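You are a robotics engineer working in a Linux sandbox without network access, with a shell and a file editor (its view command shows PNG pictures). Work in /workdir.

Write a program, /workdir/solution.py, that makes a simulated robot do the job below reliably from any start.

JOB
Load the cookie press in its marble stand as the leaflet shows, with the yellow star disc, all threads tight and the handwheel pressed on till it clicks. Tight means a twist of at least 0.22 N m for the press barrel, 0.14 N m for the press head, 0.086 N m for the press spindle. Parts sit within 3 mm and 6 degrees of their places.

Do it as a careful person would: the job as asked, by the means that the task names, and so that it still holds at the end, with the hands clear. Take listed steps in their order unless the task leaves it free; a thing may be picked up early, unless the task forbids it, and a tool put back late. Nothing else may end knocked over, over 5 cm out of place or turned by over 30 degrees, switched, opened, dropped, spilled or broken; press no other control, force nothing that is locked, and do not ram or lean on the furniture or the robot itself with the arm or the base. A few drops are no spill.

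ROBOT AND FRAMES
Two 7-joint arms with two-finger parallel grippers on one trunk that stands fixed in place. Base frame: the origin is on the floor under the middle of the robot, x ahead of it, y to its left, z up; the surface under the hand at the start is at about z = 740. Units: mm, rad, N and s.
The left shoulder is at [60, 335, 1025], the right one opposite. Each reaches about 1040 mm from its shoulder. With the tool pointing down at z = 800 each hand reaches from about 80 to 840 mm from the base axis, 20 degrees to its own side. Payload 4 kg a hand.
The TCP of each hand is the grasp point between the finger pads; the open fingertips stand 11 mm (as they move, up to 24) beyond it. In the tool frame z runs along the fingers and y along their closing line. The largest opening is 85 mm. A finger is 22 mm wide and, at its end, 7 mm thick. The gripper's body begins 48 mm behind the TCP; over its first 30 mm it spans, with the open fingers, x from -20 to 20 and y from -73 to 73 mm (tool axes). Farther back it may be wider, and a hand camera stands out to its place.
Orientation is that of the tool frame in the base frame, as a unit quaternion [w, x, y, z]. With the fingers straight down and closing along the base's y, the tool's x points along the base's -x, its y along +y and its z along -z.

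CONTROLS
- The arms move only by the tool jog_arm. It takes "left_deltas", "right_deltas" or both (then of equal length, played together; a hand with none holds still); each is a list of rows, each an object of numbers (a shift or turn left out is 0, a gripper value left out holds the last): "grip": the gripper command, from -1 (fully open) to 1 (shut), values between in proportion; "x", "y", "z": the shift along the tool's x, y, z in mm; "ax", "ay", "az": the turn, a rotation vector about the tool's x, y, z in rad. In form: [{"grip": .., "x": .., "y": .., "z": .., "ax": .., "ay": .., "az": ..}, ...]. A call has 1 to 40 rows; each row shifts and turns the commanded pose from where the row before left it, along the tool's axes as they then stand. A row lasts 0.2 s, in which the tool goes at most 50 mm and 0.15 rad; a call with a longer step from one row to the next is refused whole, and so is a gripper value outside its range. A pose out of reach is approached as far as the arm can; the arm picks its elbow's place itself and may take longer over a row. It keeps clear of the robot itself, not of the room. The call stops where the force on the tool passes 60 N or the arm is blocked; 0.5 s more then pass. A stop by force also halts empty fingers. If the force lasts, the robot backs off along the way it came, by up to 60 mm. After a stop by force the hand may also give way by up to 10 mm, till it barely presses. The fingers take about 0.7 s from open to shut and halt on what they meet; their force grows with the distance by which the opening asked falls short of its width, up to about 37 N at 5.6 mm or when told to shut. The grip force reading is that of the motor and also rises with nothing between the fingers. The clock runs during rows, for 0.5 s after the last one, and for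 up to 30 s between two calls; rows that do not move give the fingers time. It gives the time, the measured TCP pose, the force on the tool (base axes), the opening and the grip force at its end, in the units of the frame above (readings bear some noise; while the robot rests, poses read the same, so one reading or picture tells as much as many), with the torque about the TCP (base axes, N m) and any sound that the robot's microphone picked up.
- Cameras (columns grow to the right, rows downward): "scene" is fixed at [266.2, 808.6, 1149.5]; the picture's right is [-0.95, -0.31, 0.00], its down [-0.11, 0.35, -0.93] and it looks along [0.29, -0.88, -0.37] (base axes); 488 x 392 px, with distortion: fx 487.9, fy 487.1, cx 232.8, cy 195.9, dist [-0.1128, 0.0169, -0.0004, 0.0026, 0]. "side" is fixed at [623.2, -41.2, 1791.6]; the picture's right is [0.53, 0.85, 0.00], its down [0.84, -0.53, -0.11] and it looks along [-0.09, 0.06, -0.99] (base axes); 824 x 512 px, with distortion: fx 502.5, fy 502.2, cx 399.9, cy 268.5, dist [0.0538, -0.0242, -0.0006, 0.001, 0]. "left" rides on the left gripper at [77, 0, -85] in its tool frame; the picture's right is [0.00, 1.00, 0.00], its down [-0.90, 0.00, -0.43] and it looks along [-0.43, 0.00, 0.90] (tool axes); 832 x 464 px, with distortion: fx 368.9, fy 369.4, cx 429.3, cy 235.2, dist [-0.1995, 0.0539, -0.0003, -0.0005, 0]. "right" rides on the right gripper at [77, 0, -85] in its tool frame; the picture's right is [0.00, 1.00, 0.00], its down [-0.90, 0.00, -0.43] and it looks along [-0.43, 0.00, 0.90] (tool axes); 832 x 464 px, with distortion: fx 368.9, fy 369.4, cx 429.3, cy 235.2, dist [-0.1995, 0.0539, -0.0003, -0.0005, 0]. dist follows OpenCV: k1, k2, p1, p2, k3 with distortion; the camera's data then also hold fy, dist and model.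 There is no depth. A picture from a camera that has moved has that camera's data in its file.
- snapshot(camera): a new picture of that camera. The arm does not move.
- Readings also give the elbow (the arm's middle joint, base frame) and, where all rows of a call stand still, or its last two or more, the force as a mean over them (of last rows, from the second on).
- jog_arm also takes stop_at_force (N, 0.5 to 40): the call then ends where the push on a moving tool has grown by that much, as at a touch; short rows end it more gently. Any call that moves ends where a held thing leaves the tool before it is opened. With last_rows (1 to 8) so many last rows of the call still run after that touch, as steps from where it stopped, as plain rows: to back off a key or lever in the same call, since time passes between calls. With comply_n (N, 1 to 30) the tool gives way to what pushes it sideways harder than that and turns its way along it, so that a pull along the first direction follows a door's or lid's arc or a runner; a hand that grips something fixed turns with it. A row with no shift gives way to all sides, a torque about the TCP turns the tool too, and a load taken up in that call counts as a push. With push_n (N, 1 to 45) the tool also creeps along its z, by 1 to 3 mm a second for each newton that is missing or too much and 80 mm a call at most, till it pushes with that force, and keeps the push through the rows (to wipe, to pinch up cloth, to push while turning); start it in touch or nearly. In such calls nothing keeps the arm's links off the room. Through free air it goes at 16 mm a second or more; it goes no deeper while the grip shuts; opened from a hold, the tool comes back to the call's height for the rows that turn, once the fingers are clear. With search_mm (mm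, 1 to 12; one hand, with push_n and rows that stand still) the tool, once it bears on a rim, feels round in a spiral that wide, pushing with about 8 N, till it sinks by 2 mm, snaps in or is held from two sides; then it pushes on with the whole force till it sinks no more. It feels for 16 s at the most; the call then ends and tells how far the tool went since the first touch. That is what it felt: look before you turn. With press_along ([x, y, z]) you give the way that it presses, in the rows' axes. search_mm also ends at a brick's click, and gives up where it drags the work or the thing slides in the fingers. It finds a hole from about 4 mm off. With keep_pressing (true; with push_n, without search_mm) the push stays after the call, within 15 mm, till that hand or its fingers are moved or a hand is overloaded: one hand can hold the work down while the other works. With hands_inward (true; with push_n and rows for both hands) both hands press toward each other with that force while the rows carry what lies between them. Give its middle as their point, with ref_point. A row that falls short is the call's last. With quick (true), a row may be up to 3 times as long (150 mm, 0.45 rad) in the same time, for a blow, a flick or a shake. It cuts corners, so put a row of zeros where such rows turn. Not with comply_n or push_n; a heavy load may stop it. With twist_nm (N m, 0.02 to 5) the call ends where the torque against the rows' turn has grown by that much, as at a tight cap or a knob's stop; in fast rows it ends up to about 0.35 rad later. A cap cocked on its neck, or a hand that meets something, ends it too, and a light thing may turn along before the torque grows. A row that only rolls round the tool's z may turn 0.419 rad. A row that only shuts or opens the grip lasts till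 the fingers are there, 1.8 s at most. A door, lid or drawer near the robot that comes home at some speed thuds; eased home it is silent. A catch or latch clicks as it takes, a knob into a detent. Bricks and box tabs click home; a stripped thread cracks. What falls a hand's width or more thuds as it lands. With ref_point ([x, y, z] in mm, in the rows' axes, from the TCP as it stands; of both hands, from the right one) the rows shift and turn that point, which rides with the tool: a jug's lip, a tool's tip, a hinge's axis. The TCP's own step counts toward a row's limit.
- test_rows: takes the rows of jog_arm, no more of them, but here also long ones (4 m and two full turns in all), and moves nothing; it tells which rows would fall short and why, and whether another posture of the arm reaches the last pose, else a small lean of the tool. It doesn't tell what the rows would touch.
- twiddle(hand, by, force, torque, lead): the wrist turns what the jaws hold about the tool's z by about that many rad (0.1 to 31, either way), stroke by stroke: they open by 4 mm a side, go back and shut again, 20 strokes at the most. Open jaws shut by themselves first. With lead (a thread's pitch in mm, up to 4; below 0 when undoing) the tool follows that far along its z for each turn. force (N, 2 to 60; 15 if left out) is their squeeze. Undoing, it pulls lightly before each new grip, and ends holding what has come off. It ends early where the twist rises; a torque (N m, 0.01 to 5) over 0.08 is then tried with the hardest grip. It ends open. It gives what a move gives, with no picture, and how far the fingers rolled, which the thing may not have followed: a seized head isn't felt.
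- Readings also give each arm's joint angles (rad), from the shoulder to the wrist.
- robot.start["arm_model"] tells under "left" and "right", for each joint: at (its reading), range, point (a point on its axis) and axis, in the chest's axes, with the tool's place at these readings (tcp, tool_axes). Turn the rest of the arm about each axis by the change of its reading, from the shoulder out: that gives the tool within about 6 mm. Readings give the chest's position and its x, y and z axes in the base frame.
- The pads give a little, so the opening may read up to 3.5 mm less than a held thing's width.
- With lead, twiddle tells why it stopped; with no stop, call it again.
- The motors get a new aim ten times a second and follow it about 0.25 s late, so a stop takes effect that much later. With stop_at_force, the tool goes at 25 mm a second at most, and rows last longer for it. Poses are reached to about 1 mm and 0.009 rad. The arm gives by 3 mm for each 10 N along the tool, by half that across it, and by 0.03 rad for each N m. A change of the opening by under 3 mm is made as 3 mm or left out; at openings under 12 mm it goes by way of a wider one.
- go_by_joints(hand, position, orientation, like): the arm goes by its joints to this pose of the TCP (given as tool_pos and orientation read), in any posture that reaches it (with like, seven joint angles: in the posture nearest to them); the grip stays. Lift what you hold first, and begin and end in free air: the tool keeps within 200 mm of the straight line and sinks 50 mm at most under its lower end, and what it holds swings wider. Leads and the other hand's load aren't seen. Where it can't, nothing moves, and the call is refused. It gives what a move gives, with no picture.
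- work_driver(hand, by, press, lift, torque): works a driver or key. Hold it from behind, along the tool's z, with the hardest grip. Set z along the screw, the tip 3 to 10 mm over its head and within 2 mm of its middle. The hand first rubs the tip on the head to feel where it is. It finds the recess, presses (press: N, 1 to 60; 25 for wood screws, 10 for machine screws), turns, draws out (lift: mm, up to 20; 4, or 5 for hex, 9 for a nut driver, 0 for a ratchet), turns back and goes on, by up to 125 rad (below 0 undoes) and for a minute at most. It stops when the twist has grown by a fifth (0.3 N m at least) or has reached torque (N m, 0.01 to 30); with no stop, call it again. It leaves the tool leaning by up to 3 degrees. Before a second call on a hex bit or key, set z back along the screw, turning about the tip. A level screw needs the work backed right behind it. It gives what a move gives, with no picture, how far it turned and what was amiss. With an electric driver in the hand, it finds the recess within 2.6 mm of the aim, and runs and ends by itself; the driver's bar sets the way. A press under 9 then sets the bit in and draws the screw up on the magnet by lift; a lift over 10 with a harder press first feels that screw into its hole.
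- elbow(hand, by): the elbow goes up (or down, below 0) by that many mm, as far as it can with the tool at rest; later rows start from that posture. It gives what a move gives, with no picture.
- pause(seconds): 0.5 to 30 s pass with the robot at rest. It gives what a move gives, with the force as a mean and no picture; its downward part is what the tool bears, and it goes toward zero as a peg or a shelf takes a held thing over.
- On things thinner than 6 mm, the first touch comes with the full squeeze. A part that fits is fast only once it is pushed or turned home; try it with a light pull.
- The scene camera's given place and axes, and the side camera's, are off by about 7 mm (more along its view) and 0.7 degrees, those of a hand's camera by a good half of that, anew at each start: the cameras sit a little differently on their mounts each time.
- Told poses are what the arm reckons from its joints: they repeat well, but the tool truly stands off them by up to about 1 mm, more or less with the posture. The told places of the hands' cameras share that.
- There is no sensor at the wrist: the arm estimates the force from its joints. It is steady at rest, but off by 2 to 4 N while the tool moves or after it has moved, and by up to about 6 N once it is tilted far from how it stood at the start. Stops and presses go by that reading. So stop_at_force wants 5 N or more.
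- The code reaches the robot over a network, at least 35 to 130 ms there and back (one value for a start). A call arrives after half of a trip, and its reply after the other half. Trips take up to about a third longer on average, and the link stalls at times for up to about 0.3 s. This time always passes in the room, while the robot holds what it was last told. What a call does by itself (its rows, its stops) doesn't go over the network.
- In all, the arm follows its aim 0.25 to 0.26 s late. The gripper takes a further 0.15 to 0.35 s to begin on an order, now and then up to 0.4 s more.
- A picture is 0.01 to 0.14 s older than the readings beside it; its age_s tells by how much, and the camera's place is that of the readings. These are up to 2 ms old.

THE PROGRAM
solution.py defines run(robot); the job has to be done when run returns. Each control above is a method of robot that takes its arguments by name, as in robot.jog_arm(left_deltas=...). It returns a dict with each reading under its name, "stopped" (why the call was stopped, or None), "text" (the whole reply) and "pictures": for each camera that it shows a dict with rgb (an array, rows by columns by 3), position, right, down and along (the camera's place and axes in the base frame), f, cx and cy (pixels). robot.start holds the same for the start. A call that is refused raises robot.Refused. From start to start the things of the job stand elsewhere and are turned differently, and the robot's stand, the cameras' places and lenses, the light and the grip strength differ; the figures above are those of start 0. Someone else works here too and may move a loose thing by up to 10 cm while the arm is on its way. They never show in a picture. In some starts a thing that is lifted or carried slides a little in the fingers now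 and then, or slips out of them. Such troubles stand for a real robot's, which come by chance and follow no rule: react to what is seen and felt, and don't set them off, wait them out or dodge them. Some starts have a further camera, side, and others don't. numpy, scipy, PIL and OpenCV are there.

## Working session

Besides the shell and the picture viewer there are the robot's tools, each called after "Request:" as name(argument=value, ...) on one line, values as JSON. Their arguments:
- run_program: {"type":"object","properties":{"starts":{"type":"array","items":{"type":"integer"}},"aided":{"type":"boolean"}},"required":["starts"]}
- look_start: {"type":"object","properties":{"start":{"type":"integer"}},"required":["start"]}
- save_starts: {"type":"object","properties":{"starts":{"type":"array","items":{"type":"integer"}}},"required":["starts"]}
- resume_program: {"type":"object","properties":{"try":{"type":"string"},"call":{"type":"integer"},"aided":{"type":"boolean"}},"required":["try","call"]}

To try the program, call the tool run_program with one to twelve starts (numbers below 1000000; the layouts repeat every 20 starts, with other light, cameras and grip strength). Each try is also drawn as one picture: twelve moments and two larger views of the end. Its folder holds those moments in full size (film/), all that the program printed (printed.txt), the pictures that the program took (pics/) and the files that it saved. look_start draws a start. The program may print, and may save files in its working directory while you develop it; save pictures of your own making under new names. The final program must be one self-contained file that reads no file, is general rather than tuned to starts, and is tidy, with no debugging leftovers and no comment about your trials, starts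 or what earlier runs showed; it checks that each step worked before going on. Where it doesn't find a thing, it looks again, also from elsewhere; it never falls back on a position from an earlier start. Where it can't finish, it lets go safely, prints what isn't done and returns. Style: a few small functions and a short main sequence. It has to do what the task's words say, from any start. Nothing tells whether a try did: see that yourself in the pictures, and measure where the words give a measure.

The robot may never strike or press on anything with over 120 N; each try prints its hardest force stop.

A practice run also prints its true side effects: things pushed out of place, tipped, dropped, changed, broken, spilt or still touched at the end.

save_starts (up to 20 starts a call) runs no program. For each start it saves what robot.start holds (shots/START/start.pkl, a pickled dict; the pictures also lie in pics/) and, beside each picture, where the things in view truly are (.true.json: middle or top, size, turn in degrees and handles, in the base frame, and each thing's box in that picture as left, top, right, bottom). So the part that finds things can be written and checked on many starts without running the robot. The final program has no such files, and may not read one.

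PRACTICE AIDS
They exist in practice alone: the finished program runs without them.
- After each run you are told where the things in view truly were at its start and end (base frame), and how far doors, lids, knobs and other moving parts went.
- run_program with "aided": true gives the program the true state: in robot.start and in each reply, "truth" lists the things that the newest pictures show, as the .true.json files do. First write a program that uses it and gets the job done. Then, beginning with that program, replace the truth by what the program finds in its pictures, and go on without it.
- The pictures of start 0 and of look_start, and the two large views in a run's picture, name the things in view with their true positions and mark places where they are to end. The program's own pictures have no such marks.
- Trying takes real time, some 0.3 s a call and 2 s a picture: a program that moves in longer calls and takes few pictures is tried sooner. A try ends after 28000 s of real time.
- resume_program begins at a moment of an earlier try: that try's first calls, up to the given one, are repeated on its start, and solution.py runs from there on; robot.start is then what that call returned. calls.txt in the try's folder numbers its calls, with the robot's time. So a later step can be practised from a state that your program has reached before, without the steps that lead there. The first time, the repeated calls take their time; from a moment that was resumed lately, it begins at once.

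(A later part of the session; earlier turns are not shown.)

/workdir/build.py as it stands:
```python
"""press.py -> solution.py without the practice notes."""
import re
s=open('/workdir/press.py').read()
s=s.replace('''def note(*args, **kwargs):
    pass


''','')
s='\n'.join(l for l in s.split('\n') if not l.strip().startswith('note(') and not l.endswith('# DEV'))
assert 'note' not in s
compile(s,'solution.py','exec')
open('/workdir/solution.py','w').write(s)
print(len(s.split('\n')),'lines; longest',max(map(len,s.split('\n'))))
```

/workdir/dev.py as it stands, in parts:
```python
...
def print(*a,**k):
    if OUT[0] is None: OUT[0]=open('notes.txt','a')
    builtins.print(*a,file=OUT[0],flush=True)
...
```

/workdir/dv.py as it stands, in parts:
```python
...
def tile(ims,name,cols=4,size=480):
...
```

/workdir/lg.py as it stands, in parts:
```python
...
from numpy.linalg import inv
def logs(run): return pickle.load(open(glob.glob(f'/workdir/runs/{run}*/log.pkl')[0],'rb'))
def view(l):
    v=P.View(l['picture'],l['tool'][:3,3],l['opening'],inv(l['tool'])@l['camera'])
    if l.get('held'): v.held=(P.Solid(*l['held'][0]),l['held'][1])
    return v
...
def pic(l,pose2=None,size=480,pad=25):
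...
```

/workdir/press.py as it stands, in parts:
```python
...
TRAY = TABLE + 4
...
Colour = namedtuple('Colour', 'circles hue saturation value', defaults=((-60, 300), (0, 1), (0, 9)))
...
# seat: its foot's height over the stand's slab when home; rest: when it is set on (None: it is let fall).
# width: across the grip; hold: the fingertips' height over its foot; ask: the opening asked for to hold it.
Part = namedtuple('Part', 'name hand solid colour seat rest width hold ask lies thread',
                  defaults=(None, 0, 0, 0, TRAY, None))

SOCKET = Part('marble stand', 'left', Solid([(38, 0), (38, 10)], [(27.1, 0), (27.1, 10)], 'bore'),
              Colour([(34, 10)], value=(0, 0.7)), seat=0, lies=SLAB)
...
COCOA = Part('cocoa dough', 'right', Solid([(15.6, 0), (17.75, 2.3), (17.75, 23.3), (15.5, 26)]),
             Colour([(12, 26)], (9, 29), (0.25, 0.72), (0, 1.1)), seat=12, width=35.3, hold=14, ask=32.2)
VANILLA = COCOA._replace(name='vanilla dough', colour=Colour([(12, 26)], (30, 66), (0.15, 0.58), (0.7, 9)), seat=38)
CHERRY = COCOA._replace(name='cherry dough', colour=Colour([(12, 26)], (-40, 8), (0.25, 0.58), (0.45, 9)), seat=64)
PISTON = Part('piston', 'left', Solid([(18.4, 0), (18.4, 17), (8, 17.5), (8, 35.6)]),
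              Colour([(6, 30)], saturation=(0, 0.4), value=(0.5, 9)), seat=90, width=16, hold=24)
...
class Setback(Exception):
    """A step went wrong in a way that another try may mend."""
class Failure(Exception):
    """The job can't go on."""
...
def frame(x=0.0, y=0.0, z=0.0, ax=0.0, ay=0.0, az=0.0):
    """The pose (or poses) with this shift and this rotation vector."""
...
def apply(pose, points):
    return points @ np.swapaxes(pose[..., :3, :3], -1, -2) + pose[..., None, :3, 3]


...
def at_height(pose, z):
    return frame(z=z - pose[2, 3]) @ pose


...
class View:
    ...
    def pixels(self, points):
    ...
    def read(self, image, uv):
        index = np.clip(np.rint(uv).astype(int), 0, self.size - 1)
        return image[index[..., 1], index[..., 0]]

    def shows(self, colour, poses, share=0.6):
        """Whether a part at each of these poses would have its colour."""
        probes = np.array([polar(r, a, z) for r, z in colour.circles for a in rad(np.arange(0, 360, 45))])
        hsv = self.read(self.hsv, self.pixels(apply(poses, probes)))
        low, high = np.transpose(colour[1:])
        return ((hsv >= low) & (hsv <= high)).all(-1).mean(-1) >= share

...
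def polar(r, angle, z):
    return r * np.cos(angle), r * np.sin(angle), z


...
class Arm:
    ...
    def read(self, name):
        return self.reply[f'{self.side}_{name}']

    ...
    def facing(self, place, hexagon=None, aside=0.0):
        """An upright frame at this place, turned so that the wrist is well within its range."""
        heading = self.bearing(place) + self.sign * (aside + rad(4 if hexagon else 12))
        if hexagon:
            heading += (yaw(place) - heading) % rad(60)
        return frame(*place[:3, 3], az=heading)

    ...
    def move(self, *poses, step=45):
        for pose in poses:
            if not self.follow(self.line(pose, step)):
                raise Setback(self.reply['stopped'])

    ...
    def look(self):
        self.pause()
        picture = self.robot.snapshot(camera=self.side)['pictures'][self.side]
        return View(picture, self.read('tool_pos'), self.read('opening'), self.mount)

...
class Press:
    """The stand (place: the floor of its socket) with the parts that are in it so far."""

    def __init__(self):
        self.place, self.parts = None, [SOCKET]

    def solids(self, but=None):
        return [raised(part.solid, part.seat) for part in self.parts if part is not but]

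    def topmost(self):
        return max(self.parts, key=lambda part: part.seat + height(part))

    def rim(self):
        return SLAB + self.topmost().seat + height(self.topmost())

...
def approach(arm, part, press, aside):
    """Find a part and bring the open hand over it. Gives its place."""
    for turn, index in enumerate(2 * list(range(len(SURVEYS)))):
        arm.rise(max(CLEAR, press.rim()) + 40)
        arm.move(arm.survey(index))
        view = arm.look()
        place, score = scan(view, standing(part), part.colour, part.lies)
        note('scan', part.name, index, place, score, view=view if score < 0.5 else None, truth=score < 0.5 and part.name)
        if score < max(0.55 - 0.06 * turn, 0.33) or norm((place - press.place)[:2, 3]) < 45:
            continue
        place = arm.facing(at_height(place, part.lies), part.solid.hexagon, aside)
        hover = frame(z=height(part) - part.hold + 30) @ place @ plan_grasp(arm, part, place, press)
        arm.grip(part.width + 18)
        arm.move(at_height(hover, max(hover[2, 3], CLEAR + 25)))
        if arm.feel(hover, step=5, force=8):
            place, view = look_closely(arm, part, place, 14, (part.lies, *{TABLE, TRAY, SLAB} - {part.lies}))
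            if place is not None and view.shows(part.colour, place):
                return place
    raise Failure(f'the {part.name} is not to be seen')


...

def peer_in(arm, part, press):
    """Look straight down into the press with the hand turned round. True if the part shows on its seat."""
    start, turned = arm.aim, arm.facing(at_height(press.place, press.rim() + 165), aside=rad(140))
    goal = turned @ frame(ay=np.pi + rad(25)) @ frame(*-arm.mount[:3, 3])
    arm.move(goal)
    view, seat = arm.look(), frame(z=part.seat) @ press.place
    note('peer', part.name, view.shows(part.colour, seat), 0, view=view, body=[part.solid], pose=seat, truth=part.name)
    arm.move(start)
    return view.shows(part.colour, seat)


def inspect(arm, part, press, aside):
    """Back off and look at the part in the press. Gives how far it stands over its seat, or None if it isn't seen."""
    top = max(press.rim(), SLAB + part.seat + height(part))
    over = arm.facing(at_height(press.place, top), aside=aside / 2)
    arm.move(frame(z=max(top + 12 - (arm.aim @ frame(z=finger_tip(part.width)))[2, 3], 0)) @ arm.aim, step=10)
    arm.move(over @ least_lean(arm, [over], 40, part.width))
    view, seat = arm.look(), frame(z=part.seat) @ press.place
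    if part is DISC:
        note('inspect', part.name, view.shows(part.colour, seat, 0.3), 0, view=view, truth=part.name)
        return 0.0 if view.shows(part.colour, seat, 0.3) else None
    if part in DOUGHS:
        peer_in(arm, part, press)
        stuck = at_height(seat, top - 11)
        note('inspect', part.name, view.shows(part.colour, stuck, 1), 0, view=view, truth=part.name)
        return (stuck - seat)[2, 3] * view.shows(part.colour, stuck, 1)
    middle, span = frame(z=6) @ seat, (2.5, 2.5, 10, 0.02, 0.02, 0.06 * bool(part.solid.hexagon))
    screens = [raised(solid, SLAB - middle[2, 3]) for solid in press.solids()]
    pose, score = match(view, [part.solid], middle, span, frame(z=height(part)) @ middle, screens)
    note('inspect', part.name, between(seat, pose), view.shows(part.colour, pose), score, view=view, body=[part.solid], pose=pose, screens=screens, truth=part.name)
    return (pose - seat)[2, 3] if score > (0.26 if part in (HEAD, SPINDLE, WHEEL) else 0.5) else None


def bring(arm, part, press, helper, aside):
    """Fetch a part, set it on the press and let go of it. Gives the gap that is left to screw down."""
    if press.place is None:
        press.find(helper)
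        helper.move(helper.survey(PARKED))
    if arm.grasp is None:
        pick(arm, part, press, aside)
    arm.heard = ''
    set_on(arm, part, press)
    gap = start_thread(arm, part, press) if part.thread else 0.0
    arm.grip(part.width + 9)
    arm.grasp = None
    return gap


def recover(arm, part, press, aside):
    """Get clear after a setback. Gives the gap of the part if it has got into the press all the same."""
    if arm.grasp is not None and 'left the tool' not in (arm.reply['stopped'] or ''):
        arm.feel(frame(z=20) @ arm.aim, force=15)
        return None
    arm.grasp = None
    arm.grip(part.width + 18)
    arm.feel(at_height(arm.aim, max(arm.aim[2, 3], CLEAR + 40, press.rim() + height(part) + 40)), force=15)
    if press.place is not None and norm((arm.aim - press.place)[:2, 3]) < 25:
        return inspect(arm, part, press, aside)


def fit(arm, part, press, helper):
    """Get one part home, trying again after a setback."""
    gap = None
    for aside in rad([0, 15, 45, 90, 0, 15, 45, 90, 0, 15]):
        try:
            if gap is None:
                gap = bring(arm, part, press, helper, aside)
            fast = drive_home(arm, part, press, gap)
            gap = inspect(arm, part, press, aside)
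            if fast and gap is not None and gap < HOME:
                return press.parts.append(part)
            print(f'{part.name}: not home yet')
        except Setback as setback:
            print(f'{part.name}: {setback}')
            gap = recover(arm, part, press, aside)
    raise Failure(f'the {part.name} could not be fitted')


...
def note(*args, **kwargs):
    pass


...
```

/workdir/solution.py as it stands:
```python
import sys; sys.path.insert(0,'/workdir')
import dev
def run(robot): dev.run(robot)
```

Request:
run_program(starts=[14,19,15,1], aided=true)

```text
start 14: the program ran to its end; ended at 727 s after 463 calls; force stops 0; side effects: none; picture: runs/024_start14/film.png
truly, at the start (base frame, mm): marble stand middle [614.0, -16.0, 756.0], turned 164.0 degrees; nose ring middle [583.0, 225.0, 756.0], turned -103.0 degrees; star disc middle [553.0, -275.0, 758.0], turned -91.0 degrees; cocoa dough middle [678.0, -277.0, 757.0], turned -91.0 degrees; vanilla dough middle [676.0, -357.0, 757.0], turned -91.0 degrees; cherry dough middle [680.0, -197.0, 757.0], turned -91.0 degrees; press piston middle [656.0, 208.0, 762.0], turned -103.0 degrees; press barrel middle [730.0, 192.0, 801.0], turned -103.0 degrees; press head middle [653.0, 286.0, 757.0], turned -103.0 degrees; press spindle middle [759.0, 324.0, 791.0], turned -103.0 degrees; press handwheel middle [610.0, 368.0, 758.0], turned -103.0 degrees; press tray middle [672.0, 277.0, 762.0], turned -103.0 degrees; flower disc middle [555.0, -195.0, 758.0], turned -91.0 degrees; diamond disc middle [551.0, -355.0, 758.0], turned -91.0 degrees; dough tray middle [628.0, -276.0, 748.0], turned -91.0 degrees
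truly, at the end (base frame, mm): marble stand middle [614.0, -16.0, 756.0], turned 164.0 degrees; nose ring middle [614.0, -16.0, 774.0], turned -139.0 degrees; star disc middle [614.0, -16.0, 772.0], turned -71.0 degrees; cocoa dough middle [614.0, -17.0, 787.0], turned -48.0 degrees; vanilla dough middle [613.0, -16.0, 813.0], turned -71.0 degrees; cherry dough middle [615.0, -16.0, 839.0], turned -77.0 degrees; press piston middle [614.0, -15.0, 870.0], turned -126.0 degrees; press barrel middle [614.0, -16.0, 831.0], turned -110.0 degrees; press head middle [614.0, -16.0, 892.0], turned -131.0 degrees; press spindle middle [614.0, -16.0, 935.0], turned -136.0 degrees; press handwheel middle [614.0, -16.0, 986.0], turned -138.0 degrees; diamond disc middle [551.0, -355.0, 758.0], turned -91.0 degrees; dough tray middle [628.0, -276.0, 748.0], turned -91.0 degrees; flower disc middle [555.0, -195.0, 758.0], turned -91.0 degrees; press tray middle [672.0, 277.0, 762.0], turned -103.0 degrees
 412.8 [289] head: stopped in row 7 (left hand): the held thing left the tool; the commanded pose is no ([657.0, 287.0, 757.0], 'tilt', 0)

start 19: the program ran to its end; ended at 674 s after 441 calls; force stops 0; side effects: none; picture: runs/024_start19/film.png
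truly, at the start (base frame, mm): marble stand middle [581.0, 46.0, 756.0], turned -81.0 degrees; nose ring middle [463.0, 224.0, 756.0], turned -84.0 degrees; star disc middle [449.0, -208.0, 758.0], turned -84.0 degrees; cocoa dough middle [573.0, -196.0, 757.0], turned -84.0 degrees; vanilla dough middle [581.0, -275.0, 757.0], turned -84.0 degrees; cherry dough middle [565.0, -116.0, 757.0], turned -84.0 degrees; press piston middle [538.0, 232.0, 762.0], turned -84.0 degrees; press barrel middle [613.0, 239.0, 801.0], turned -84.0 degrees; press head middle [511.0, 305.0, 757.0], turned -84.0 degrees; press spindle middle [599.0, 374.0, 791.0], turned -84.0 degrees; press handwheel middle [444.0, 368.0, 758.0], turned -84.0 degrees; flower disc middle [441.0, -128.0, 758.0], turned -84.0 degrees; dough tray middle [523.0, -200.0, 748.0], turned -84.0 degrees; diamond disc middle [456.0, -287.0, 758.0], turned -84.0 degrees; press tray middle [531.0, 302.0, 762.0], turned -84.0 degrees; leaflet middle [842.0, -36.0, 873.0], turned -94.0 degrees
truly, at the end (base frame, mm): marble stand middle [581.0, 46.0, 756.0], turned -81.0 degrees; nose ring middle [581.0, 46.0, 774.0], turned -83.0 degrees; star disc middle [581.0, 47.0, 772.0], turned -70.0 degrees; cocoa dough middle [582.0, 46.0, 787.0], turned -60.0 degrees; cherry dough middle [582.0, 46.0, 839.0], turned -86.0 degrees; press piston middle [582.0, 46.0, 870.0], turned -98.0 degrees; press barrel middle [581.0, 46.0, 831.0], turned -91.0 degrees; press head middle [581.0, 46.0, 892.0], turned -90.0 degrees; press spindle middle [581.0, 46.0, 935.0], turned -119.0 degrees; press handwheel middle [581.0, 46.0, 986.0], turned -119.0 degrees; diamond disc middle [456.0, -287.0, 758.0], turned -84.0 degrees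; press tray middle [531.0, 302.0, 762.0], turned -84.0 degrees; dough tray middle [523.0, -200.0, 748.0], turned -84.0 degrees; flower disc middle [441.0, -128.0, 758.0], turned -84.0 degrees

start 15: the program ran to its end; ended at 759 s after 487 calls; force stops 0; side effects: none; picture: runs/024_start15/film.png
truly, at the start (base frame, mm): marble stand middle [665.0, 102.0, 756.0], turned -83.0 degrees; nose ring middle [574.0, 286.0, 756.0], turned -80.0 degrees; star disc middle [554.0, -144.0, 758.0], turned -95.0 degrees; cocoa dough middle [679.0, -154.0, 757.0], turned -95.0 degrees; vanilla dough middle [672.0, -234.0, 757.0], turned -95.0 degrees; cherry dough middle [685.0, -75.0, 757.0], turned -95.0 degrees; press piston middle [648.0, 300.0, 762.0], turned -80.0 degrees; press barrel middle [722.0, 313.0, 801.0], turned -80.0 degrees; press head middle [615.0, 370.0, 757.0], turned -80.0 degrees; press spindle middle [698.0, 446.0, 791.0], turned -80.0 degrees; press handwheel middle [543.0, 428.0, 758.0], turned -80.0 degrees; flower disc middle [561.0, -65.0, 758.0], turned -95.0 degrees; diamond disc middle [548.0, -224.0, 758.0], turned -95.0 degrees; dough tray middle [629.0, -150.0, 748.0], turned -95.0 degrees; press tray middle [636.0, 369.0, 762.0], turned -80.0 degrees
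truly, at the end (base frame, mm): marble stand middle [665.0, 102.0, 756.0], turned -83.0 degrees; nose ring middle [665.0, 102.0, 774.0], turned -86.0 degrees; star disc middle [665.0, 102.0, 772.0], turned -85.0 degrees; cocoa dough middle [666.0, 103.0, 787.0], turned -78.0 degrees; vanilla dough middle [666.0, 102.0, 813.0], turned -71.0 degrees; cherry dough middle [665.0, 101.0, 839.0], turned -73.0 degrees; press piston middle [664.0, 102.0, 870.0], turned -97.0 degrees; press barrel middle [665.0, 102.0, 831.0], turned -86.0 degrees; press head middle [665.0, 102.0, 892.0], turned -99.0 degrees; press spindle middle [665.0, 102.0, 935.0], turned -118.0 degrees; press handwheel middle [665.0, 102.0, 986.0], turned -113.0 degrees; diamond disc middle [548.0, -224.0, 758.0], turned -95.0 degrees; press tray middle [636.0, 369.0, 762.0], turned -80.0 degrees; dough tray middle [629.0, -150.0, 748.0], turned -95.0 degrees; flower disc middle [561.0, -65.0, 758.0], turned -95.0 degrees
 417.8 [299] head: stopped in row 2 (left hand): the held thing left the tool; the commanded pose is no ([614.0, 370.0, 757.0], 'tilt', 0)

start 1: the program ran to its end; ended at 914 s after 614 calls; force stops 0; side effects: none; picture: runs/024_start1/film.png
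truly, at the start (base frame, mm): marble stand middle [714.0, -53.0, 756.0], turned -78.0 degrees; nose ring middle [626.0, 122.0, 756.0], turned -84.0 degrees; star disc middle [569.0, -313.0, 758.0], turned -88.0 degrees; cocoa dough middle [694.0, -309.0, 757.0], turned -88.0 degrees; vanilla dough middle [696.0, -389.0, 757.0], turned -88.0 degrees; cherry dough middle [691.0, -229.0, 757.0], turned -88.0 degrees; press piston middle [701.0, 129.0, 762.0], turned -84.0 degrees; press barrel middle [775.0, 137.0, 801.0], turned -84.0 degrees; press head middle [674.0, 202.0, 757.0], turned -84.0 degrees; press spindle middle [762.0, 271.0, 791.0], turned -84.0 degrees; press handwheel middle [607.0, 266.0, 758.0], turned -84.0 degrees; flower disc middle [566.0, -233.0, 758.0], turned -88.0 degrees; press tray middle [694.0, 199.0, 762.0], turned -84.0 degrees; dough tray middle [644.0, -310.0, 748.0], turned -88.0 degrees; diamond disc middle [571.0, -393.0, 758.0], turned -88.0 degrees
truly, at the end (base frame, mm): marble stand middle [714.0, -53.0, 756.0], turned -78.0 degrees; nose ring middle [714.0, -53.0, 774.0], turned -80.0 degrees; star disc middle [714.0, -53.0, 772.0], turned -68.0 degrees; cocoa dough middle [714.0, -53.0, 787.0], turned -68.0 degrees; vanilla dough middle [714.0, -53.0, 813.0], turned -67.0 degrees; cherry dough middle [714.0, -54.0, 839.0], turned -70.0 degrees; press piston middle [713.0, -54.0, 870.0], turned -95.0 degrees; press barrel middle [714.0, -53.0, 831.0], turned -88.0 degrees; press head middle [714.0, -53.0, 892.0], turned -85.0 degrees; press spindle middle [714.0, -53.0, 935.0], turned -129.0 degrees; press handwheel middle [714.0, -53.0, 986.0], turned -103.0 degrees; diamond disc middle [571.0, -393.0, 758.0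], turned -88.0 degrees; flower disc middle [566.0, -233.0, 758.0], turned -88.0 degrees; dough tray middle [644.0, -310.0, 748.0], turned -88.0 degrees; press tray middle [694.0, 199.0, 762.0], turned -84.0 degrees
```

```bash
cd /workdir; grep -h -E "peer|!!!" runs/024_start*/notes.txt; python3 - <<'E'
import lg,dv
ims=[]
for s in (14,19,15,1):
    for l in lg.logs(f'024_start{s}'):
        if 'peer' in l['tag']: ims.append(lg.pic(l))
dv.tile(ims,'lg',cols=3,size=330)
E
```

```text
 300.2 [210] peer cocoa dough False 0
 351.8 [248] peer vanilla dough False 0
 398.3 [283] peer cherry dough True 0
 246.4 [170] peer cocoa dough False 0
 294.4 [205] peer vanilla dough False 0
 342.9 [240] peer cherry dough True 0
!!!  410.8 [287] head: stopped in row 7 (left hand): the held thing left the tool; the commanded pose is now the measured one
!!!   lies ([657.0, 287.0, 757.0], 'tilt', 0)
 254.1 [178] peer cocoa dough False 0
 304.5 [213] peer vanilla dough False 0
 351.2 [248] peer cherry dough True 0
!!!  415.8 [297] head: stopped in row 2 (left hand): the held thing left the tool; the commanded pose is now the measured one
!!!   lies ([614.0, 370.0, 757.0], 'tilt', 0)
 235.4 [167] peer cocoa dough False 0
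 280.8 [202] peer vanilla dough False 0
 327.3 [237] peer cherry dough True 0
```

View /workdir/tmp/lg.png

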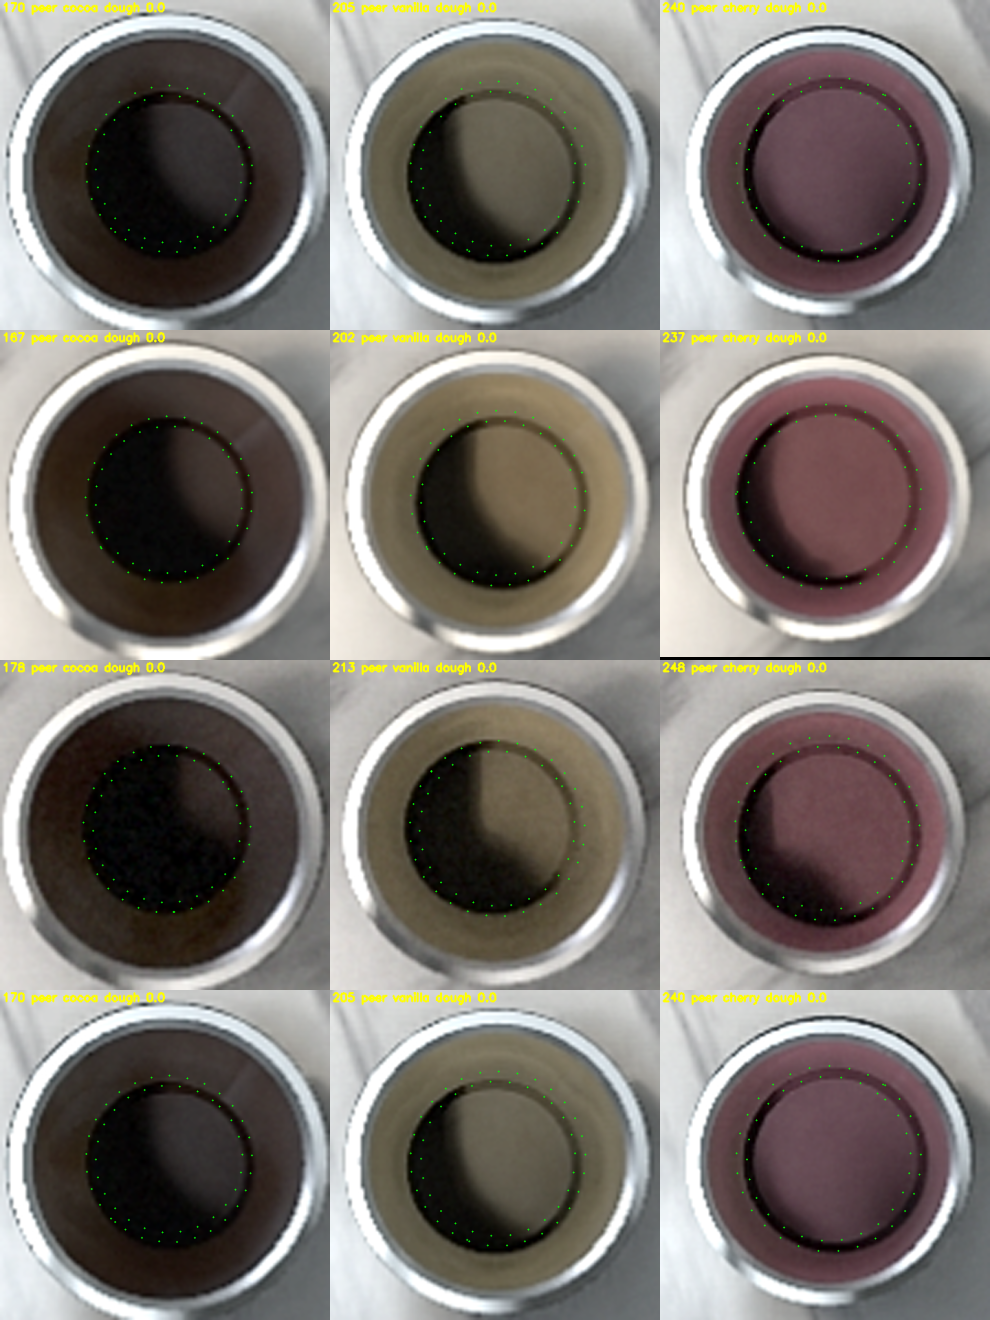

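```bash
cd /workdir; sed -i "s#glob.glob(f'/workdir/runs/{run}\*/log.pkl')\[0\]#sorted(glob.glob(f'/workdir/runs/{run}*/log.pkl'),key=len)[0]#" lg.py; cat > t_peer.py <<'E'
import lg,dv,press as P,numpy as np,sys,glob
rows=[]
for d in sorted(sum([glob.glob(f'runs/{a}_*') for a in sys.argv[1:]],[])):
    for l in lg.logs(d[5:]):
        if 'peer' in l['tag']:
            v=lg.view(l); out=[]
            for r,z in ((19,40),(12,26)):
                pr=np.array([P.polar(r,a,z) for a in np.radians(np.arange(0,360,45))])
                h=v.read(v.hsv,v.pixels(P.apply(l['pose'],pr)))
                out.append(' '.join('%s %.2f..%.2f..%.2f'%(n,*np.sort(h[:,i])[[1,4,6]]) for i,n in enumerate('hsv')))
            rows.append((l['tag'],d[5:],*out))
for r in sorted(rows): print(*r,sep=' | ')
E
python3 t_peer.py 024
```

```text
peer cherry dough | 024_start1 | h -6.37..-3.69..-0.45 s 0.40..0.40..0.42 v 0.50..0.68..0.80 | h -2.69..-2.24..-2.00 s 0.40..0.41..0.51 v 0.11..0.66..0.69
peer cherry dough | 024_start14 | h -16.86..-11.76..-3.80 s 0.31..0.33..0.35 v 0.48..0.62..0.76 | h -18.58..-17.89..-17.56 s 0.32..0.32..0.35 v 0.39..0.51..0.65
peer cherry dough | 024_start15 | h -8.77..-6.54..-3.18 s 0.34..0.39..0.40 v 0.52..0.73..0.87 | h -8.59..-6.40..-5.53 s 0.37..0.40..0.51 v 0.14..0.68..0.69
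peer cherry dough | 024_start19 | h -6.95..-6.76..-5.29 s 0.38..0.40..0.43 v 0.56..0.72..0.81 | h -3.11..-1.71..-1.02 s 0.39..0.40..0.45 v 0.25..0.67..0.68
peer cocoa dough | 024_start1 | h 13.96..21.87..27.37 s 0.30..0.68..0.74 v 0.16..0.23..0.26 | h 7.89..16.75..40.90 s 0.06..0.30..0.36 v 0.02..0.03..0.10
peer cocoa dough | 024_start14 | h 15.26..17.72..26.91 s 0.25..0.43..0.60 v 0.14..0.25..0.31 | h -6.81..10.04..78.92 s 0.11..0.16..0.21 v 0.02..0.18..0.26
peer cocoa dough | 024_start15 | h 12.69..21.16..27.43 s 0.24..0.72..0.74 v 0.16..0.24..0.31 | h 14.25..126.81..283.50 s 0.10..0.30..0.40 v 0.02..0.03..0.12
peer cocoa dough | 024_start19 | h 13.26..22.26..28.56 s 0.29..0.67..0.70 v 0.16..0.24..0.31 | h 13.93..19.20..49.73 s 0.05..0.17..0.31 v 0.02..0.03..0.28
peer vanilla dough | 024_start1 | h 35.41..37.08..37.24 s 0.39..0.41..0.41 v 0.50..0.57..0.84 | h 31.98..33.71..34.87 s 0.41..0.46..0.48 v 0.07..0.10..0.71
peer vanilla dough | 024_start14 | h 44.84..45.73..46.11 s 0.28..0.31..0.32 v 0.50..0.64..0.73 | h 43.92..44.39..47.75 s 0.25..0.28..0.34 v 0.06..0.51..0.64
peer vanilla dough | 024_start15 | h 37.81..39.65..40.12 s 0.35..0.37..0.40 v 0.53..0.60..0.89 | h 34.94..38.77..41.92 s 0.36..0.42..0.49 v 0.07..0.19..0.71
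peer vanilla dough | 024_start19 | h 37.83..39.52..41.19 s 0.37..0.39..0.40 v 0.55..0.67..0.85 | h 35.77..36.66..37.88 s 0.40..0.42..0.43 v 0.08..0.51..0.71
```

```bash
cd /workdir; python3 - <<'E'
s=open('press.py').read()
def rep(a,b):
    global s
    assert s.count(a)==1,(a,s.count(a))
    s=s.replace(a,b)
rep('''# width: across the grip; hold: the fingertips' height over its foot; ask: the opening asked for to hold it.
Part = namedtuple('Part', 'name hand solid colour seat rest width hold ask lies thread',
                  defaults=(None, 0, 0, 0, TRAY, None))
''','''# width: across the grip; hold: the fingertips' height over its foot; ask: the opening asked for to hold it.
# lies: the level that it waits on; glow: the colour that the barrel's polished bore takes from it.
Part = namedtuple('Part', 'name hand solid colour seat rest width hold ask lies thread glow',
                  defaults=(None, 0, 0, 0, TRAY, None, None))
''')
rep('''             Colour([(12, 26)], (9, 29), (0.25, 0.72), (0, 1.1)), seat=12, width=35.3, hold=14, ask=32.2)
VANILLA = COCOA._replace(name='vanilla dough', colour=Colour([(12, 26)], (30, 66), (0.15, 0.58), (0.7, 9)), seat=38)
CHERRY = COCOA._replace(name='cherry dough', colour=Colour([(12, 26)], (-40, 8), (0.25, 0.58), (0.45, 9)), seat=64)
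''','''             Colour([(12, 26)], (9, 29), (0.25, 0.72), (0, 1.1)), seat=12, width=35.3, hold=14, ask=32.2,
             glow=Colour([(19, 40)], (-30, 39), value=(0, 0.6)))
VANILLA = COCOA._replace(name='vanilla dough', colour=Colour([(12, 26)], (30, 66), (0.15, 0.58), (0.7, 9)), seat=38,
                         glow=Colour([(19, 40)], (25, 80), value=(0.34, 9)))
CHERRY = COCOA._replace(name='cherry dough', colour=Colour([(12, 26)], (-40, 8), (0.25, 0.58), (0.45, 9)), seat=64,
                        glow=Colour([(19, 40)], (-55, 14), value=(0.25, 9)))
''')
rep('''    """The stand (place: the floor of its socket) with the parts that are in it so far."""

    def __init__(self):
        self.place, self.parts = None, [SOCKET]
''','''    """The stand (place: the floor of its socket), the parts that are in it, and the last one brought to it."""

    def __init__(self):
        self.place, self.parts, self.offered = None, [SOCKET], None
''')
rep('''    arm.heard = ''
    set_on''','''    arm.heard, press.offered = '', part
    set_on''')
rep('''    if press.place is not None and norm((arm.aim - press.place)[:2, 3]) < 25:
        return inspect(arm, part, press, aside)
''','''    return inspect(arm, part, press, aside) if press.place is not None and press.offered is part else None
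''')
rep("raise Failure(f'the {part.name} is not to be seen')","raise Setback('it is not to be seen')")
rep('''    """Look straight down into the press with the hand turned round. True if the part shows on its seat."""
    start, turned = arm.aim, arm.facing(at_height(press.place, press.rim() + 165), aside=rad(140))
    goal = turned @ frame(ay=np.pi + rad(25)) @ frame(*-arm.mount[:3, 3])
    arm.move(goal)
    view, seat = arm.look(), frame(z=part.seat) @ press.place
    note('peer', part.name, view.shows(part.colour, seat), 0, view=view, body=[part.solid], pose=seat, truth=part.name)
    arm.move(start)
    return view.shows(part.colour, seat)
''','''    """Look straight down into the barrel, with the hand turned round. True if this dough lies uppermost in it."""
    start, eye = arm.aim, arm.facing(at_height(press.place, press.rim() + 170), aside=rad(140))
    arm.move(eye @ frame(ay=np.pi + rad(25)) @ frame(*-arm.mount[:3, 3]))
    view, seat = arm.look(), frame(z=part.seat) @ press.place
    note('peer', part.name, view.shows(part.glow, seat), 0, view=view, body=[part.solid], pose=seat, truth=part.name)
    arm.move(start)
    return view.shows(part.glow, seat)
''')
rep('''        peer_in(arm, part, press)
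''','')
rep('''        return (stuck - seat)[2, 3] * view.shows(part.colour, stuck, 1)
''','''        if view.shows(part.colour, stuck, 1):
            return (stuck - seat)[2, 3]
        return 0.0 if peer_in(arm, part, press) else None
''')
rep("rad([0, 15, 45, 90, 0, 15, 45, 90, 0, 15])","rad([0, 15, 45, 90, 0, 15, 45, 90])")
open('press.py','w').write(s)
E
python3 build.py; python3 -c "
import importlib.util
sp=importlib.util.spec_from_file_location('s','/workdir/solution.py'); m=importlib.util.module_from_spec(sp); sp.loader.exec_module(m); print('ok')"
cat > chk_end.py <<'E'
import sys,glob
for d in sorted(glob.glob(f'/workdir/runs/{sys.argv[1]}_*')):
    print(d[-12:], open(d+'/printed.txt').read()[:600].replace('\n',' | '))
E
ls runs/024_start1
```

```text
838 lines; longest 127
ok
calls.txt
film
film.png
log.pkl
notes.txt
pics
printed.txt
solution.py
```

Request:
run_program(starts=[100,101,102,103,104,105,106,107], aided=false)

```text
start 100: the program ran to its end; ended at 753 s after 453 calls; force stops 0; side effects: none; picture: runs/025_start100/film.png
truly, at the start (base frame, mm): marble stand middle [572.0, -15.0, 756.0], turned 98.0 degrees; nose ring middle [522.0, 188.0, 756.0], turned -77.0 degrees; star disc middle [508.0, -283.0, 758.0], turned -81.0 degrees; cocoa dough middle [632.0, -264.0, 757.0], turned -81.0 degrees; vanilla dough middle [644.0, -343.0, 757.0], turned -81.0 degrees; cherry dough middle [619.0, -185.0, 757.0], turned -81.0 degrees; press piston middle [595.0, 205.0, 762.0], turned -77.0 degrees; press barrel middle [668.0, 222.0, 801.0], turned -77.0 degrees; press head middle [558.0, 274.0, 757.0], turned -77.0 degrees; press spindle middle [637.0, 354.0, 791.0], turned -77.0 degrees; press handwheel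 middle [484.0, 328.0, 758.0], turned -77.0 degrees; flower disc middle [496.0, -204.0, 758.0], turned -81.0 degrees; press tray middle [579.0, 273.0, 762.0], turned -77.0 degrees; dough tray middle [582.0, -272.0, 748.0], turned -81.0 degrees; diamond disc middle [521.0, -362.0, 758.0], turned -81.0 degrees; leaflet middle [861.0, -129.0, 873.0], turned -90.0 degrees
truly, at the end (base frame, mm): marble stand middle [572.0, -15.0, 756.0], turned 98.0 degrees; nose ring middle [572.0, -15.0, 774.0], turned -84.0 degrees; star disc middle [572.0, -15.0, 772.0], turned -58.0 degrees; cocoa dough middle [573.0, -15.0, 787.0], turned -71.0 degrees; vanilla dough middle [572.0, -15.0, 813.0], turned -50.0 degrees; cherry dough middle [571.0, -14.0, 839.0], turned -61.0 degrees; press piston middle [571.0, -14.0, 870.0], turned -98.0 degrees; press barrel middle [572.0, -15.0, 831.0], turned -88.0 degrees; press head middle [572.0, -15.0, 892.0], turned -84.0 degrees; press spindle middle [572.0, -15.0, 935.0], turned -113.0 degrees; press handwheel middle [572.0, -15.0, 986.0], turned -110.0 degrees; diamond disc middle [521.0, -362.0, 758.0], turned -81.0 degrees; dough tray middle [582.0, -272.0, 748.0], turned -81.0 degrees; press tray middle [579.0, 273.0, 762.0], turned -77.0 degrees; flower disc middle [496.0, -204.0, 758.0], turned -81.0 degrees

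start 101: the program ran to its end; ended at 853 s after 615 calls; force stops 0; side effects: none; picture: runs/025_start101/film.png
truly, at the start (base frame, mm): marble stand middle [714.0, -54.0, 756.0], turned -78.0 degrees; nose ring middle [626.0, 122.0, 756.0], turned -84.0 degrees; star disc middle [568.0, -313.0, 758.0], turned -88.0 degrees; cocoa dough middle [693.0, -309.0, 757.0], turned -88.0 degrees; vanilla dough middle [696.0, -389.0, 757.0], turned -88.0 degrees; cherry dough middle [691.0, -229.0, 757.0], turned -88.0 degrees; press piston middle [701.0, 129.0, 762.0], turned -84.0 degrees; press barrel middle [776.0, 136.0, 801.0], turned -84.0 degrees; press head middle [674.0, 202.0, 757.0], turned -84.0 degrees; press spindle middle [763.0, 271.0, 791.0], turned -84.0 degrees; press handwheel middle [607.0, 266.0, 758.0], turned -84.0 degrees; flower disc middle [566.0, -233.0, 758.0], turned -88.0 degrees; dough tray middle [643.0, -311.0, 748.0], turned -88.0 degrees; diamond disc middle [571.0, -393.0, 758.0], turned -88.0 degrees; press tray middle [694.0, 199.0, 762.0], turned -84.0 degrees
truly, at the end (base frame, mm): marble stand middle [714.0, -54.0, 756.0], turned -78.0 degrees; nose ring middle [714.0, -54.0, 774.0], turned -79.0 degrees; star disc middle [714.0, -54.0, 772.0], turned -64.0 degrees; cocoa dough middle [714.0, -54.0, 787.0], turned -66.0 degrees; vanilla dough middle [714.0, -53.0, 813.0], turned -66.0 degrees; cherry dough middle [713.0, -53.0, 839.0], turned -71.0 degrees; press piston middle [714.0, -53.0, 870.0], turned -96.0 degrees; press barrel middle [714.0, -54.0, 831.0], turned -86.0 degrees; press head middle [714.0, -54.0, 892.0], turned -84.0 degrees; press spindle middle [714.0, -54.0,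 935.0], turned -120.0 degrees; press handwheel middle [714.0, -54.0, 986.0], turned -107.0 degrees; diamond disc middle [571.0, -393.0, 758.0], turned -88.0 degrees; flower disc middle [566.0, -233.0, 758.0], turned -88.0 degrees; dough tray middle [643.0, -311.0, 748.0], turned -88.0 degrees; press tray middle [694.0, 199.0, 762.0], turned -84.0 degrees

start 102: the program ran to its end; ended at 712 s after 447 calls; force stops 0; side effects: none; picture: runs/025_start102/film.png
truly, at the start (base frame, mm): marble stand middle [608.0, -20.0, 756.0], turned -2.0 degrees; nose ring middle [515.0, 189.0, 756.0], turned -69.0 degrees; star disc middle [540.0, -284.0, 758.0], turned -90.0 degrees; cocoa dough middle [665.0, -283.0, 757.0], turned -90.0 degrees; vanilla dough middle [665.0, -363.0, 757.0], turned -90.0 degrees; cherry dough middle [665.0, -204.0, 757.0], turned -90.0 degrees; press piston middle [585.0, 216.0, 762.0], turned -69.0 degrees; press barrel middle [655.0, 242.0, 801.0], turned -69.0 degrees; press head middle [540.0, 279.0, 757.0], turned -69.0 degrees; press spindle middle [607.0, 369.0, 791.0], turned -69.0 degrees; press handwheel middle [459.0, 322.0, 758.0], turned -69.0 degrees; flower disc middle [540.0, -204.0, 758.0], turned -90.0 degrees; press tray middle [560.0, 281.0, 762.0], turned -69.0 degrees; dough tray middle [615.0, -284.0, 748.0], turned -90.0 degrees; diamond disc middle [540.0, -364.0, 758.0], turned -90.0 degrees; leaflet middle [869.0, -23.0, 873.0], turned -92.0 degrees
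truly, at the end (base frame, mm): marble stand middle [608.0, -20.0, 756.0], turned -2.0 degrees; nose ring middle [608.0, -20.0, 774.0], turned -64.0 degrees; star disc middle [609.0, -20.0, 772.0], turned -70.0 degrees; cocoa dough middle [608.0, -21.0, 787.0], turned -50.0 degrees; vanilla dough middle [608.0, -21.0, 813.0], turned -75.0 degrees; cherry dough middle [608.0, -20.0, 839.0], turned -74.0 degrees; press piston middle [608.0, -19.0, 870.0], turned -98.0 degrees; press barrel middle [608.0, -20.0, 831.0], turned -81.0 degrees; press head middle [608.0, -20.0, 892.0], turned -74.0 degrees; press spindle middle [608.0, -20.0, 935.0], turned -115.0 degrees; press handwheel middle [608.0, -20.0, 986.0], turned -100.0 degrees; diamond disc middle [540.0, -364.0, 758.0], turned -90.0 degrees; press tray middle [560.0, 281.0, 762.0], turned -69.0 degrees; dough tray middle [615.0, -284.0, 748.0], turned -90.0 degrees; flower disc middle [540.0, -204.0, 758.0], turned -90.0 degrees

start 103: the program ran to its end; ended at 735 s after 454 calls; force stops 0; side effects: none; picture: runs/025_start103/film.png
truly, at the start (base frame, mm): marble stand middle [598.0, 42.0, 756.0], turned -102.0 degrees; nose ring middle [458.0, 252.0, 756.0], turned -102.0 degrees; star disc middle [453.0, -255.0, 758.0], turned -83.0 degrees; cocoa dough middle [577.0, -239.0, 757.0], turned -83.0 degrees; vanilla dough middle [587.0, -318.0, 757.0], turned -83.0 degrees; cherry dough middle [567.0, -160.0, 757.0], turned -83.0 degrees; press piston middle [531.0, 236.0, 762.0], turned -102.0 degrees; press barrel middle [605.0, 220.0, 801.0], turned -102.0 degrees; press head middle [528.0, 313.0, 757.0], turned -102.0 degrees; press spindle middle [633.0, 352.0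, 791.0], turned -102.0 degrees; press handwheel middle [484.0, 394.0, 758.0], turned -102.0 degrees; press tray middle [546.0, 304.0, 762.0], turned -102.0 degrees; flower disc middle [443.0, -175.0, 758.0], turned -83.0 degrees; dough tray middle [527.0, -245.0, 748.0], turned -83.0 degrees; diamond disc middle [463.0, -334.0, 758.0], turned -83.0 degrees; leaflet middle [870.0, -14.0, 873.0], turned -89.0 degrees
truly, at the end (base frame, mm): marble stand middle [598.0, 42.0, 756.0], turned -102.0 degrees; nose ring middle [598.0, 42.0, 774.0], turned -164.0 degrees; star disc middle [597.0, 42.0, 772.0], turned -59.0 degrees; vanilla dough middle [598.0, 41.0, 813.0], turned -60.0 degrees; cherry dough middle [598.0, 42.0, 839.0], turned -68.0 degrees; press piston middle [597.0, 43.0, 870.0], turned -124.0 degrees; press barrel middle [598.0, 42.0, 831.0], turned -107.0 degrees; press head middle [598.0, 42.0, 892.0], turned -90.0 degrees; press spindle middle [598.0, 42.0, 935.0], turned -141.0 degrees; press handwheel middle [598.0, 42.0, 986.0], turned -139.0 degrees; diamond disc middle [463.0, -334.0, 758.0], turned -83.0 degrees; press tray middle [546.0, 304.0, 762.0], turned -102.0 degrees; dough tray middle [527.0, -245.0, 748.0], turned -83.0 degrees; flower disc middle [443.0, -175.0, 758.0], turned -83.0 degrees

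start 104: the program ran to its end; ended at 738 s after 475 calls; force stops 0; side effects: none; picture: runs/025_start104/film.png
truly, at the start (base frame, mm): marble stand middle [507.0, -9.0, 756.0], turned 103.0 degrees; nose ring middle [506.0, 169.0, 756.0], turned -92.0 degrees; star disc middle [518.0, -305.0, 758.0], turned -80.0 degrees; cocoa dough middle [641.0, -283.0, 757.0], turned -80.0 degrees; vanilla dough middle [655.0, -361.0, 757.0], turned -80.0 degrees; cherry dough middle [627.0, -204.0, 757.0], turned -80.0 degrees; press piston middle [580.0, 167.0, 762.0], turned -92.0 degrees; press barrel middle [655.0, 164.0, 801.0], turned -92.0 degrees; press head middle [563.0, 242.0, 757.0], turned -92.0 degrees; press spindle middle [660.0, 299.0, 791.0], turned -92.0 degrees; press handwheel middle [506.0, 315.0, 758.0], turned -92.0 degrees; flower disc middle [504.0, -226.0, 758.0], turned -80.0 degrees; dough tray middle [592.0, -291.0, 748.0], turned -80.0 degrees; diamond disc middle [532.0, -383.0, 758.0], turned -80.0 degrees; press tray middle [583.0, 237.0, 762.0], turned -92.0 degrees; leaflet middle [861.0, -87.0, 873.0], turned -90.0 degrees
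truly, at the end (base frame, mm): marble stand middle [507.0, -9.0, 756.0], turned 103.0 degrees; nose ring middle [507.0, -9.0, 774.0], turned -79.0 degrees; star disc middle [507.0, -9.0, 772.0], turned -54.0 degrees; cocoa dough middle [506.0, -8.0, 787.0], turned -20.0 degrees; vanilla dough middle [507.0, -7.0, 813.0], turned -33.0 degrees; cherry dough middle [507.0, -8.0, 839.0], turned -44.0 degrees; press piston middle [506.0, -8.0, 870.0], turned -110.0 degrees; press barrel middle [507.0, -9.0, 831.0], turned -99.0 degrees; press head middle [507.0, -9.0, 892.0], turned -97.0 degrees; press spindle middle [507.0, -9.0, 935.0], turned -137.0 degrees; press handwheel middle [507.0, -9.0, 986.0], turned -129.0 degrees; diamond disc middle [532.0, -383.0, 758.0], turned -80.0 degrees; flower disc middle [504.0, -226.0, 758.0], turned -80.0 degrees; dough tray middle [592.0, -291.0, 748.0], turned -80.0 degrees; press tray middle [583.0, 237.0, 762.0], turned -92.0 degrees
cocoa dough: it is not in the fingers

start 105: the program ran to its end; ended at 700 s after 459 calls; force stops 0; side effects: none; picture: runs/025_start105/film.png
truly, at the start (base frame, mm): marble stand middle [581.0, -13.0, 756.0], turned -77.0 degrees; nose ring middle [535.0, 172.0, 756.0], turned -92.0 degrees; star disc middle [506.0, -285.0, 758.0], turned -88.0 degrees; cocoa dough middle [631.0, -281.0, 757.0], turned -88.0 degrees; vanilla dough middle [633.0, -361.0, 757.0], turned -88.0 degrees; cherry dough middle [628.0, -201.0, 757.0], turned -88.0 degrees; press piston middle [610.0, 169.0, 762.0], turned -92.0 degrees; press barrel middle [685.0, 166.0, 801.0], turned -92.0 degrees; press head middle [592.0, 245.0, 757.0], turned -92.0 degrees; press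 spindle middle [689.0, 301.0, 791.0], turned -92.0 degrees; press handwheel middle [535.0, 317.0, 758.0], turned -92.0 degrees; flower disc middle [503.0, -205.0, 758.0], turned -88.0 degrees; dough tray middle [581.0, -282.0, 748.0], turned -88.0 degrees; diamond disc middle [509.0, -365.0, 758.0], turned -88.0 degrees; press tray middle [612.0, 239.0, 762.0], turned -92.0 degrees
truly, at the end (base frame, mm): marble stand middle [581.0, -13.0, 756.0], turned -77.0 degrees; nose ring middle [581.0, -13.0, 774.0], turned -79.0 degrees; star disc middle [581.0, -12.0, 772.0], turned -58.0 degrees; cocoa dough middle [581.0, -13.0, 787.0], turned -60.0 degrees; vanilla dough middle [582.0, -13.0, 813.0], turned -63.0 degrees; cherry dough middle [581.0, -13.0, 839.0], turned -70.0 degrees; press piston middle [580.0, -13.0, 870.0], turned -101.0 degrees; press barrel middle [581.0, -13.0, 831.0], turned -99.0 degrees; press head middle [581.0, -13.0, 892.0], turned -97.0 degrees; press spindle middle [581.0, -13.0, 935.0], turned -137.0 degrees; press handwheel middle [581.0, -13.0, 986.0], turned -125.0 degrees; diamond disc middle [509.0, -365.0, 758.0], turned -88.0 degrees; dough tray middle [581.0, -282.0, 748.0], turned -88.0 degrees; flower disc middle [503.0, -205.0, 758.0], turned -88.0 degrees; press tray middle [612.0, 239.0, 762.0], turned -92.0 degrees

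start 106: the program ran to its end; ended at 857 s after 558 calls; force stops 0; side effects: none; picture: runs/025_start106/film.png
truly, at the start (base frame, mm): marble stand middle [705.0, 44.0, 756.0], turned 169.0 degrees; nose ring middle [549.0, 238.0, 756.0], turned -82.0 degrees; star disc middle [513.0, -213.0, 758.0], turned -86.0 degrees; cocoa dough middle [638.0, -204.0, 757.0], turned -86.0 degrees; vanilla dough middle [643.0, -284.0, 757.0], turned -86.0 degrees; cherry dough middle [633.0, -124.0, 757.0], turned -86.0 degrees; press piston middle [624.0, 249.0, 762.0], turned -82.0 degrees; press barrel middle [698.0, 260.0, 801.0], turned -82.0 degrees; press head middle [593.0, 321.0, 757.0], turned -82.0 degrees; press spindle middle [679.0, 393.0, 791.0], turned -82.0 degrees; press handwheel middle [524.0, 381.0, 758.0], turned -82.0 degrees; flower disc middle [508.0, -133.0, 758.0], turned -86.0 degrees; press tray middle [614.0, 318.0, 762.0], turned -82.0 degrees; dough tray middle [588.0, -208.0, 748.0], turned -86.0 degrees; diamond disc middle [518.0, -292.0, 758.0], turned -86.0 degrees
truly, at the end (base frame, mm): marble stand middle [705.0, 44.0, 756.0], turned 169.0 degrees; nose ring middle [705.0, 44.0, 774.0], turned -73.0 degrees; star disc middle [705.0, 43.0, 772.0], turned -73.0 degrees; cocoa dough middle [706.0, 43.0, 787.0], turned -61.0 degrees; vanilla dough middle [705.0, 45.0, 813.0], turned -55.0 degrees; cherry dough middle [705.0, 45.0, 839.0], turned -85.0 degrees; press piston middle [705.0, 45.0, 870.0], turned -98.0 degrees; press barrel middle [705.0, 44.0, 831.0], turned -88.0 degrees; press head middle [705.0, 44.0, 892.0], turned -87.0 degrees; press spindle middle [705.0, 44.0, 935.0], turned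 -140.0 degrees; press handwheel middle [705.0, 44.0, 986.0], turned -112.0 degrees; diamond disc middle [518.0, -292.0, 758.0], turned -86.0 degrees; press tray middle [614.0, 318.0, 762.0], turned -82.0 degrees; dough tray middle [588.0, -208.0, 748.0], turned -86.0 degrees; flower disc middle [508.0, -133.0, 758.0], turned -86.0 degrees

start 107: the program ran to its end; ended at 884 s after 609 calls; force stops 0; side effects: none; picture: runs/025_start107/film.png
truly, at the start (base frame, mm): marble stand middle [742.0, -2.0, 756.0], turned -167.0 degrees; nose ring middle [584.0, 212.0, 756.0], turned -96.0 degrees; star disc middle [569.0, -290.0, 758.0], turned -86.0 degrees; cocoa dough middle [694.0, -282.0, 757.0], turned -86.0 degrees; vanilla dough middle [699.0, -362.0, 757.0], turned -86.0 degrees; cherry dough middle [689.0, -202.0, 757.0], turned -86.0 degrees; press piston middle [658.0, 204.0, 762.0], turned -96.0 degrees; press barrel middle [733.0, 196.0, 801.0], turned -96.0 degrees; press head middle [647.0, 281.0, 757.0], turned -96.0 degrees; press spindle middle [748.0, 330.0, 791.0], turned -96.0 degrees; press handwheel middle [595.0, 357.0, 758.0], turned -96.0 degrees; flower disc middle [564.0, -210.0, 758.0], turned -86.0 degrees; press tray middle [666.0, 274.0, 762.0], turned -96.0 degrees; dough tray middle [644.0, -285.0, 748.0], turned -86.0 degrees; diamond disc middle [575.0, -370.0, 758.0], turned -86.0 degrees
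truly, at the end (base frame, mm): marble stand middle [742.0, -2.0, 756.0], turned -167.0 degrees; nose ring middle [742.0, -3.0, 774.0], turned -108.0 degrees; star disc middle [742.0, -2.0, 772.0], turned -63.0 degrees; cocoa dough middle [742.0, -4.0, 787.0], turned -65.0 degrees; vanilla dough middle [742.0, -2.0, 813.0], turned -67.0 degrees; cherry dough middle [742.0, -4.0, 839.0], turned -68.0 degrees; press piston middle [742.0, -3.0, 870.0], turned -117.0 degrees; press barrel middle [742.0, -3.0, 831.0], turned -98.0 degrees; press head middle [742.0, -3.0, 892.0], turned -101.0 degrees; press spindle middle [742.0, -3.0, 935.0], turned -140.0 degrees; press handwheel middle [742.0, -3.0, 986.0], turned -124.0 degrees; diamond disc middle [575.0, -370.0, 758.0], turned -86.0 degrees; flower disc middle [564.0, -210.0, 758.0], turned -86.0 degrees; dough tray middle [644.0, -285.0, 748.0], turned -86.0 degrees; press tray middle [666.0, 274.0, 762.0], turned -96.0 degrees
```

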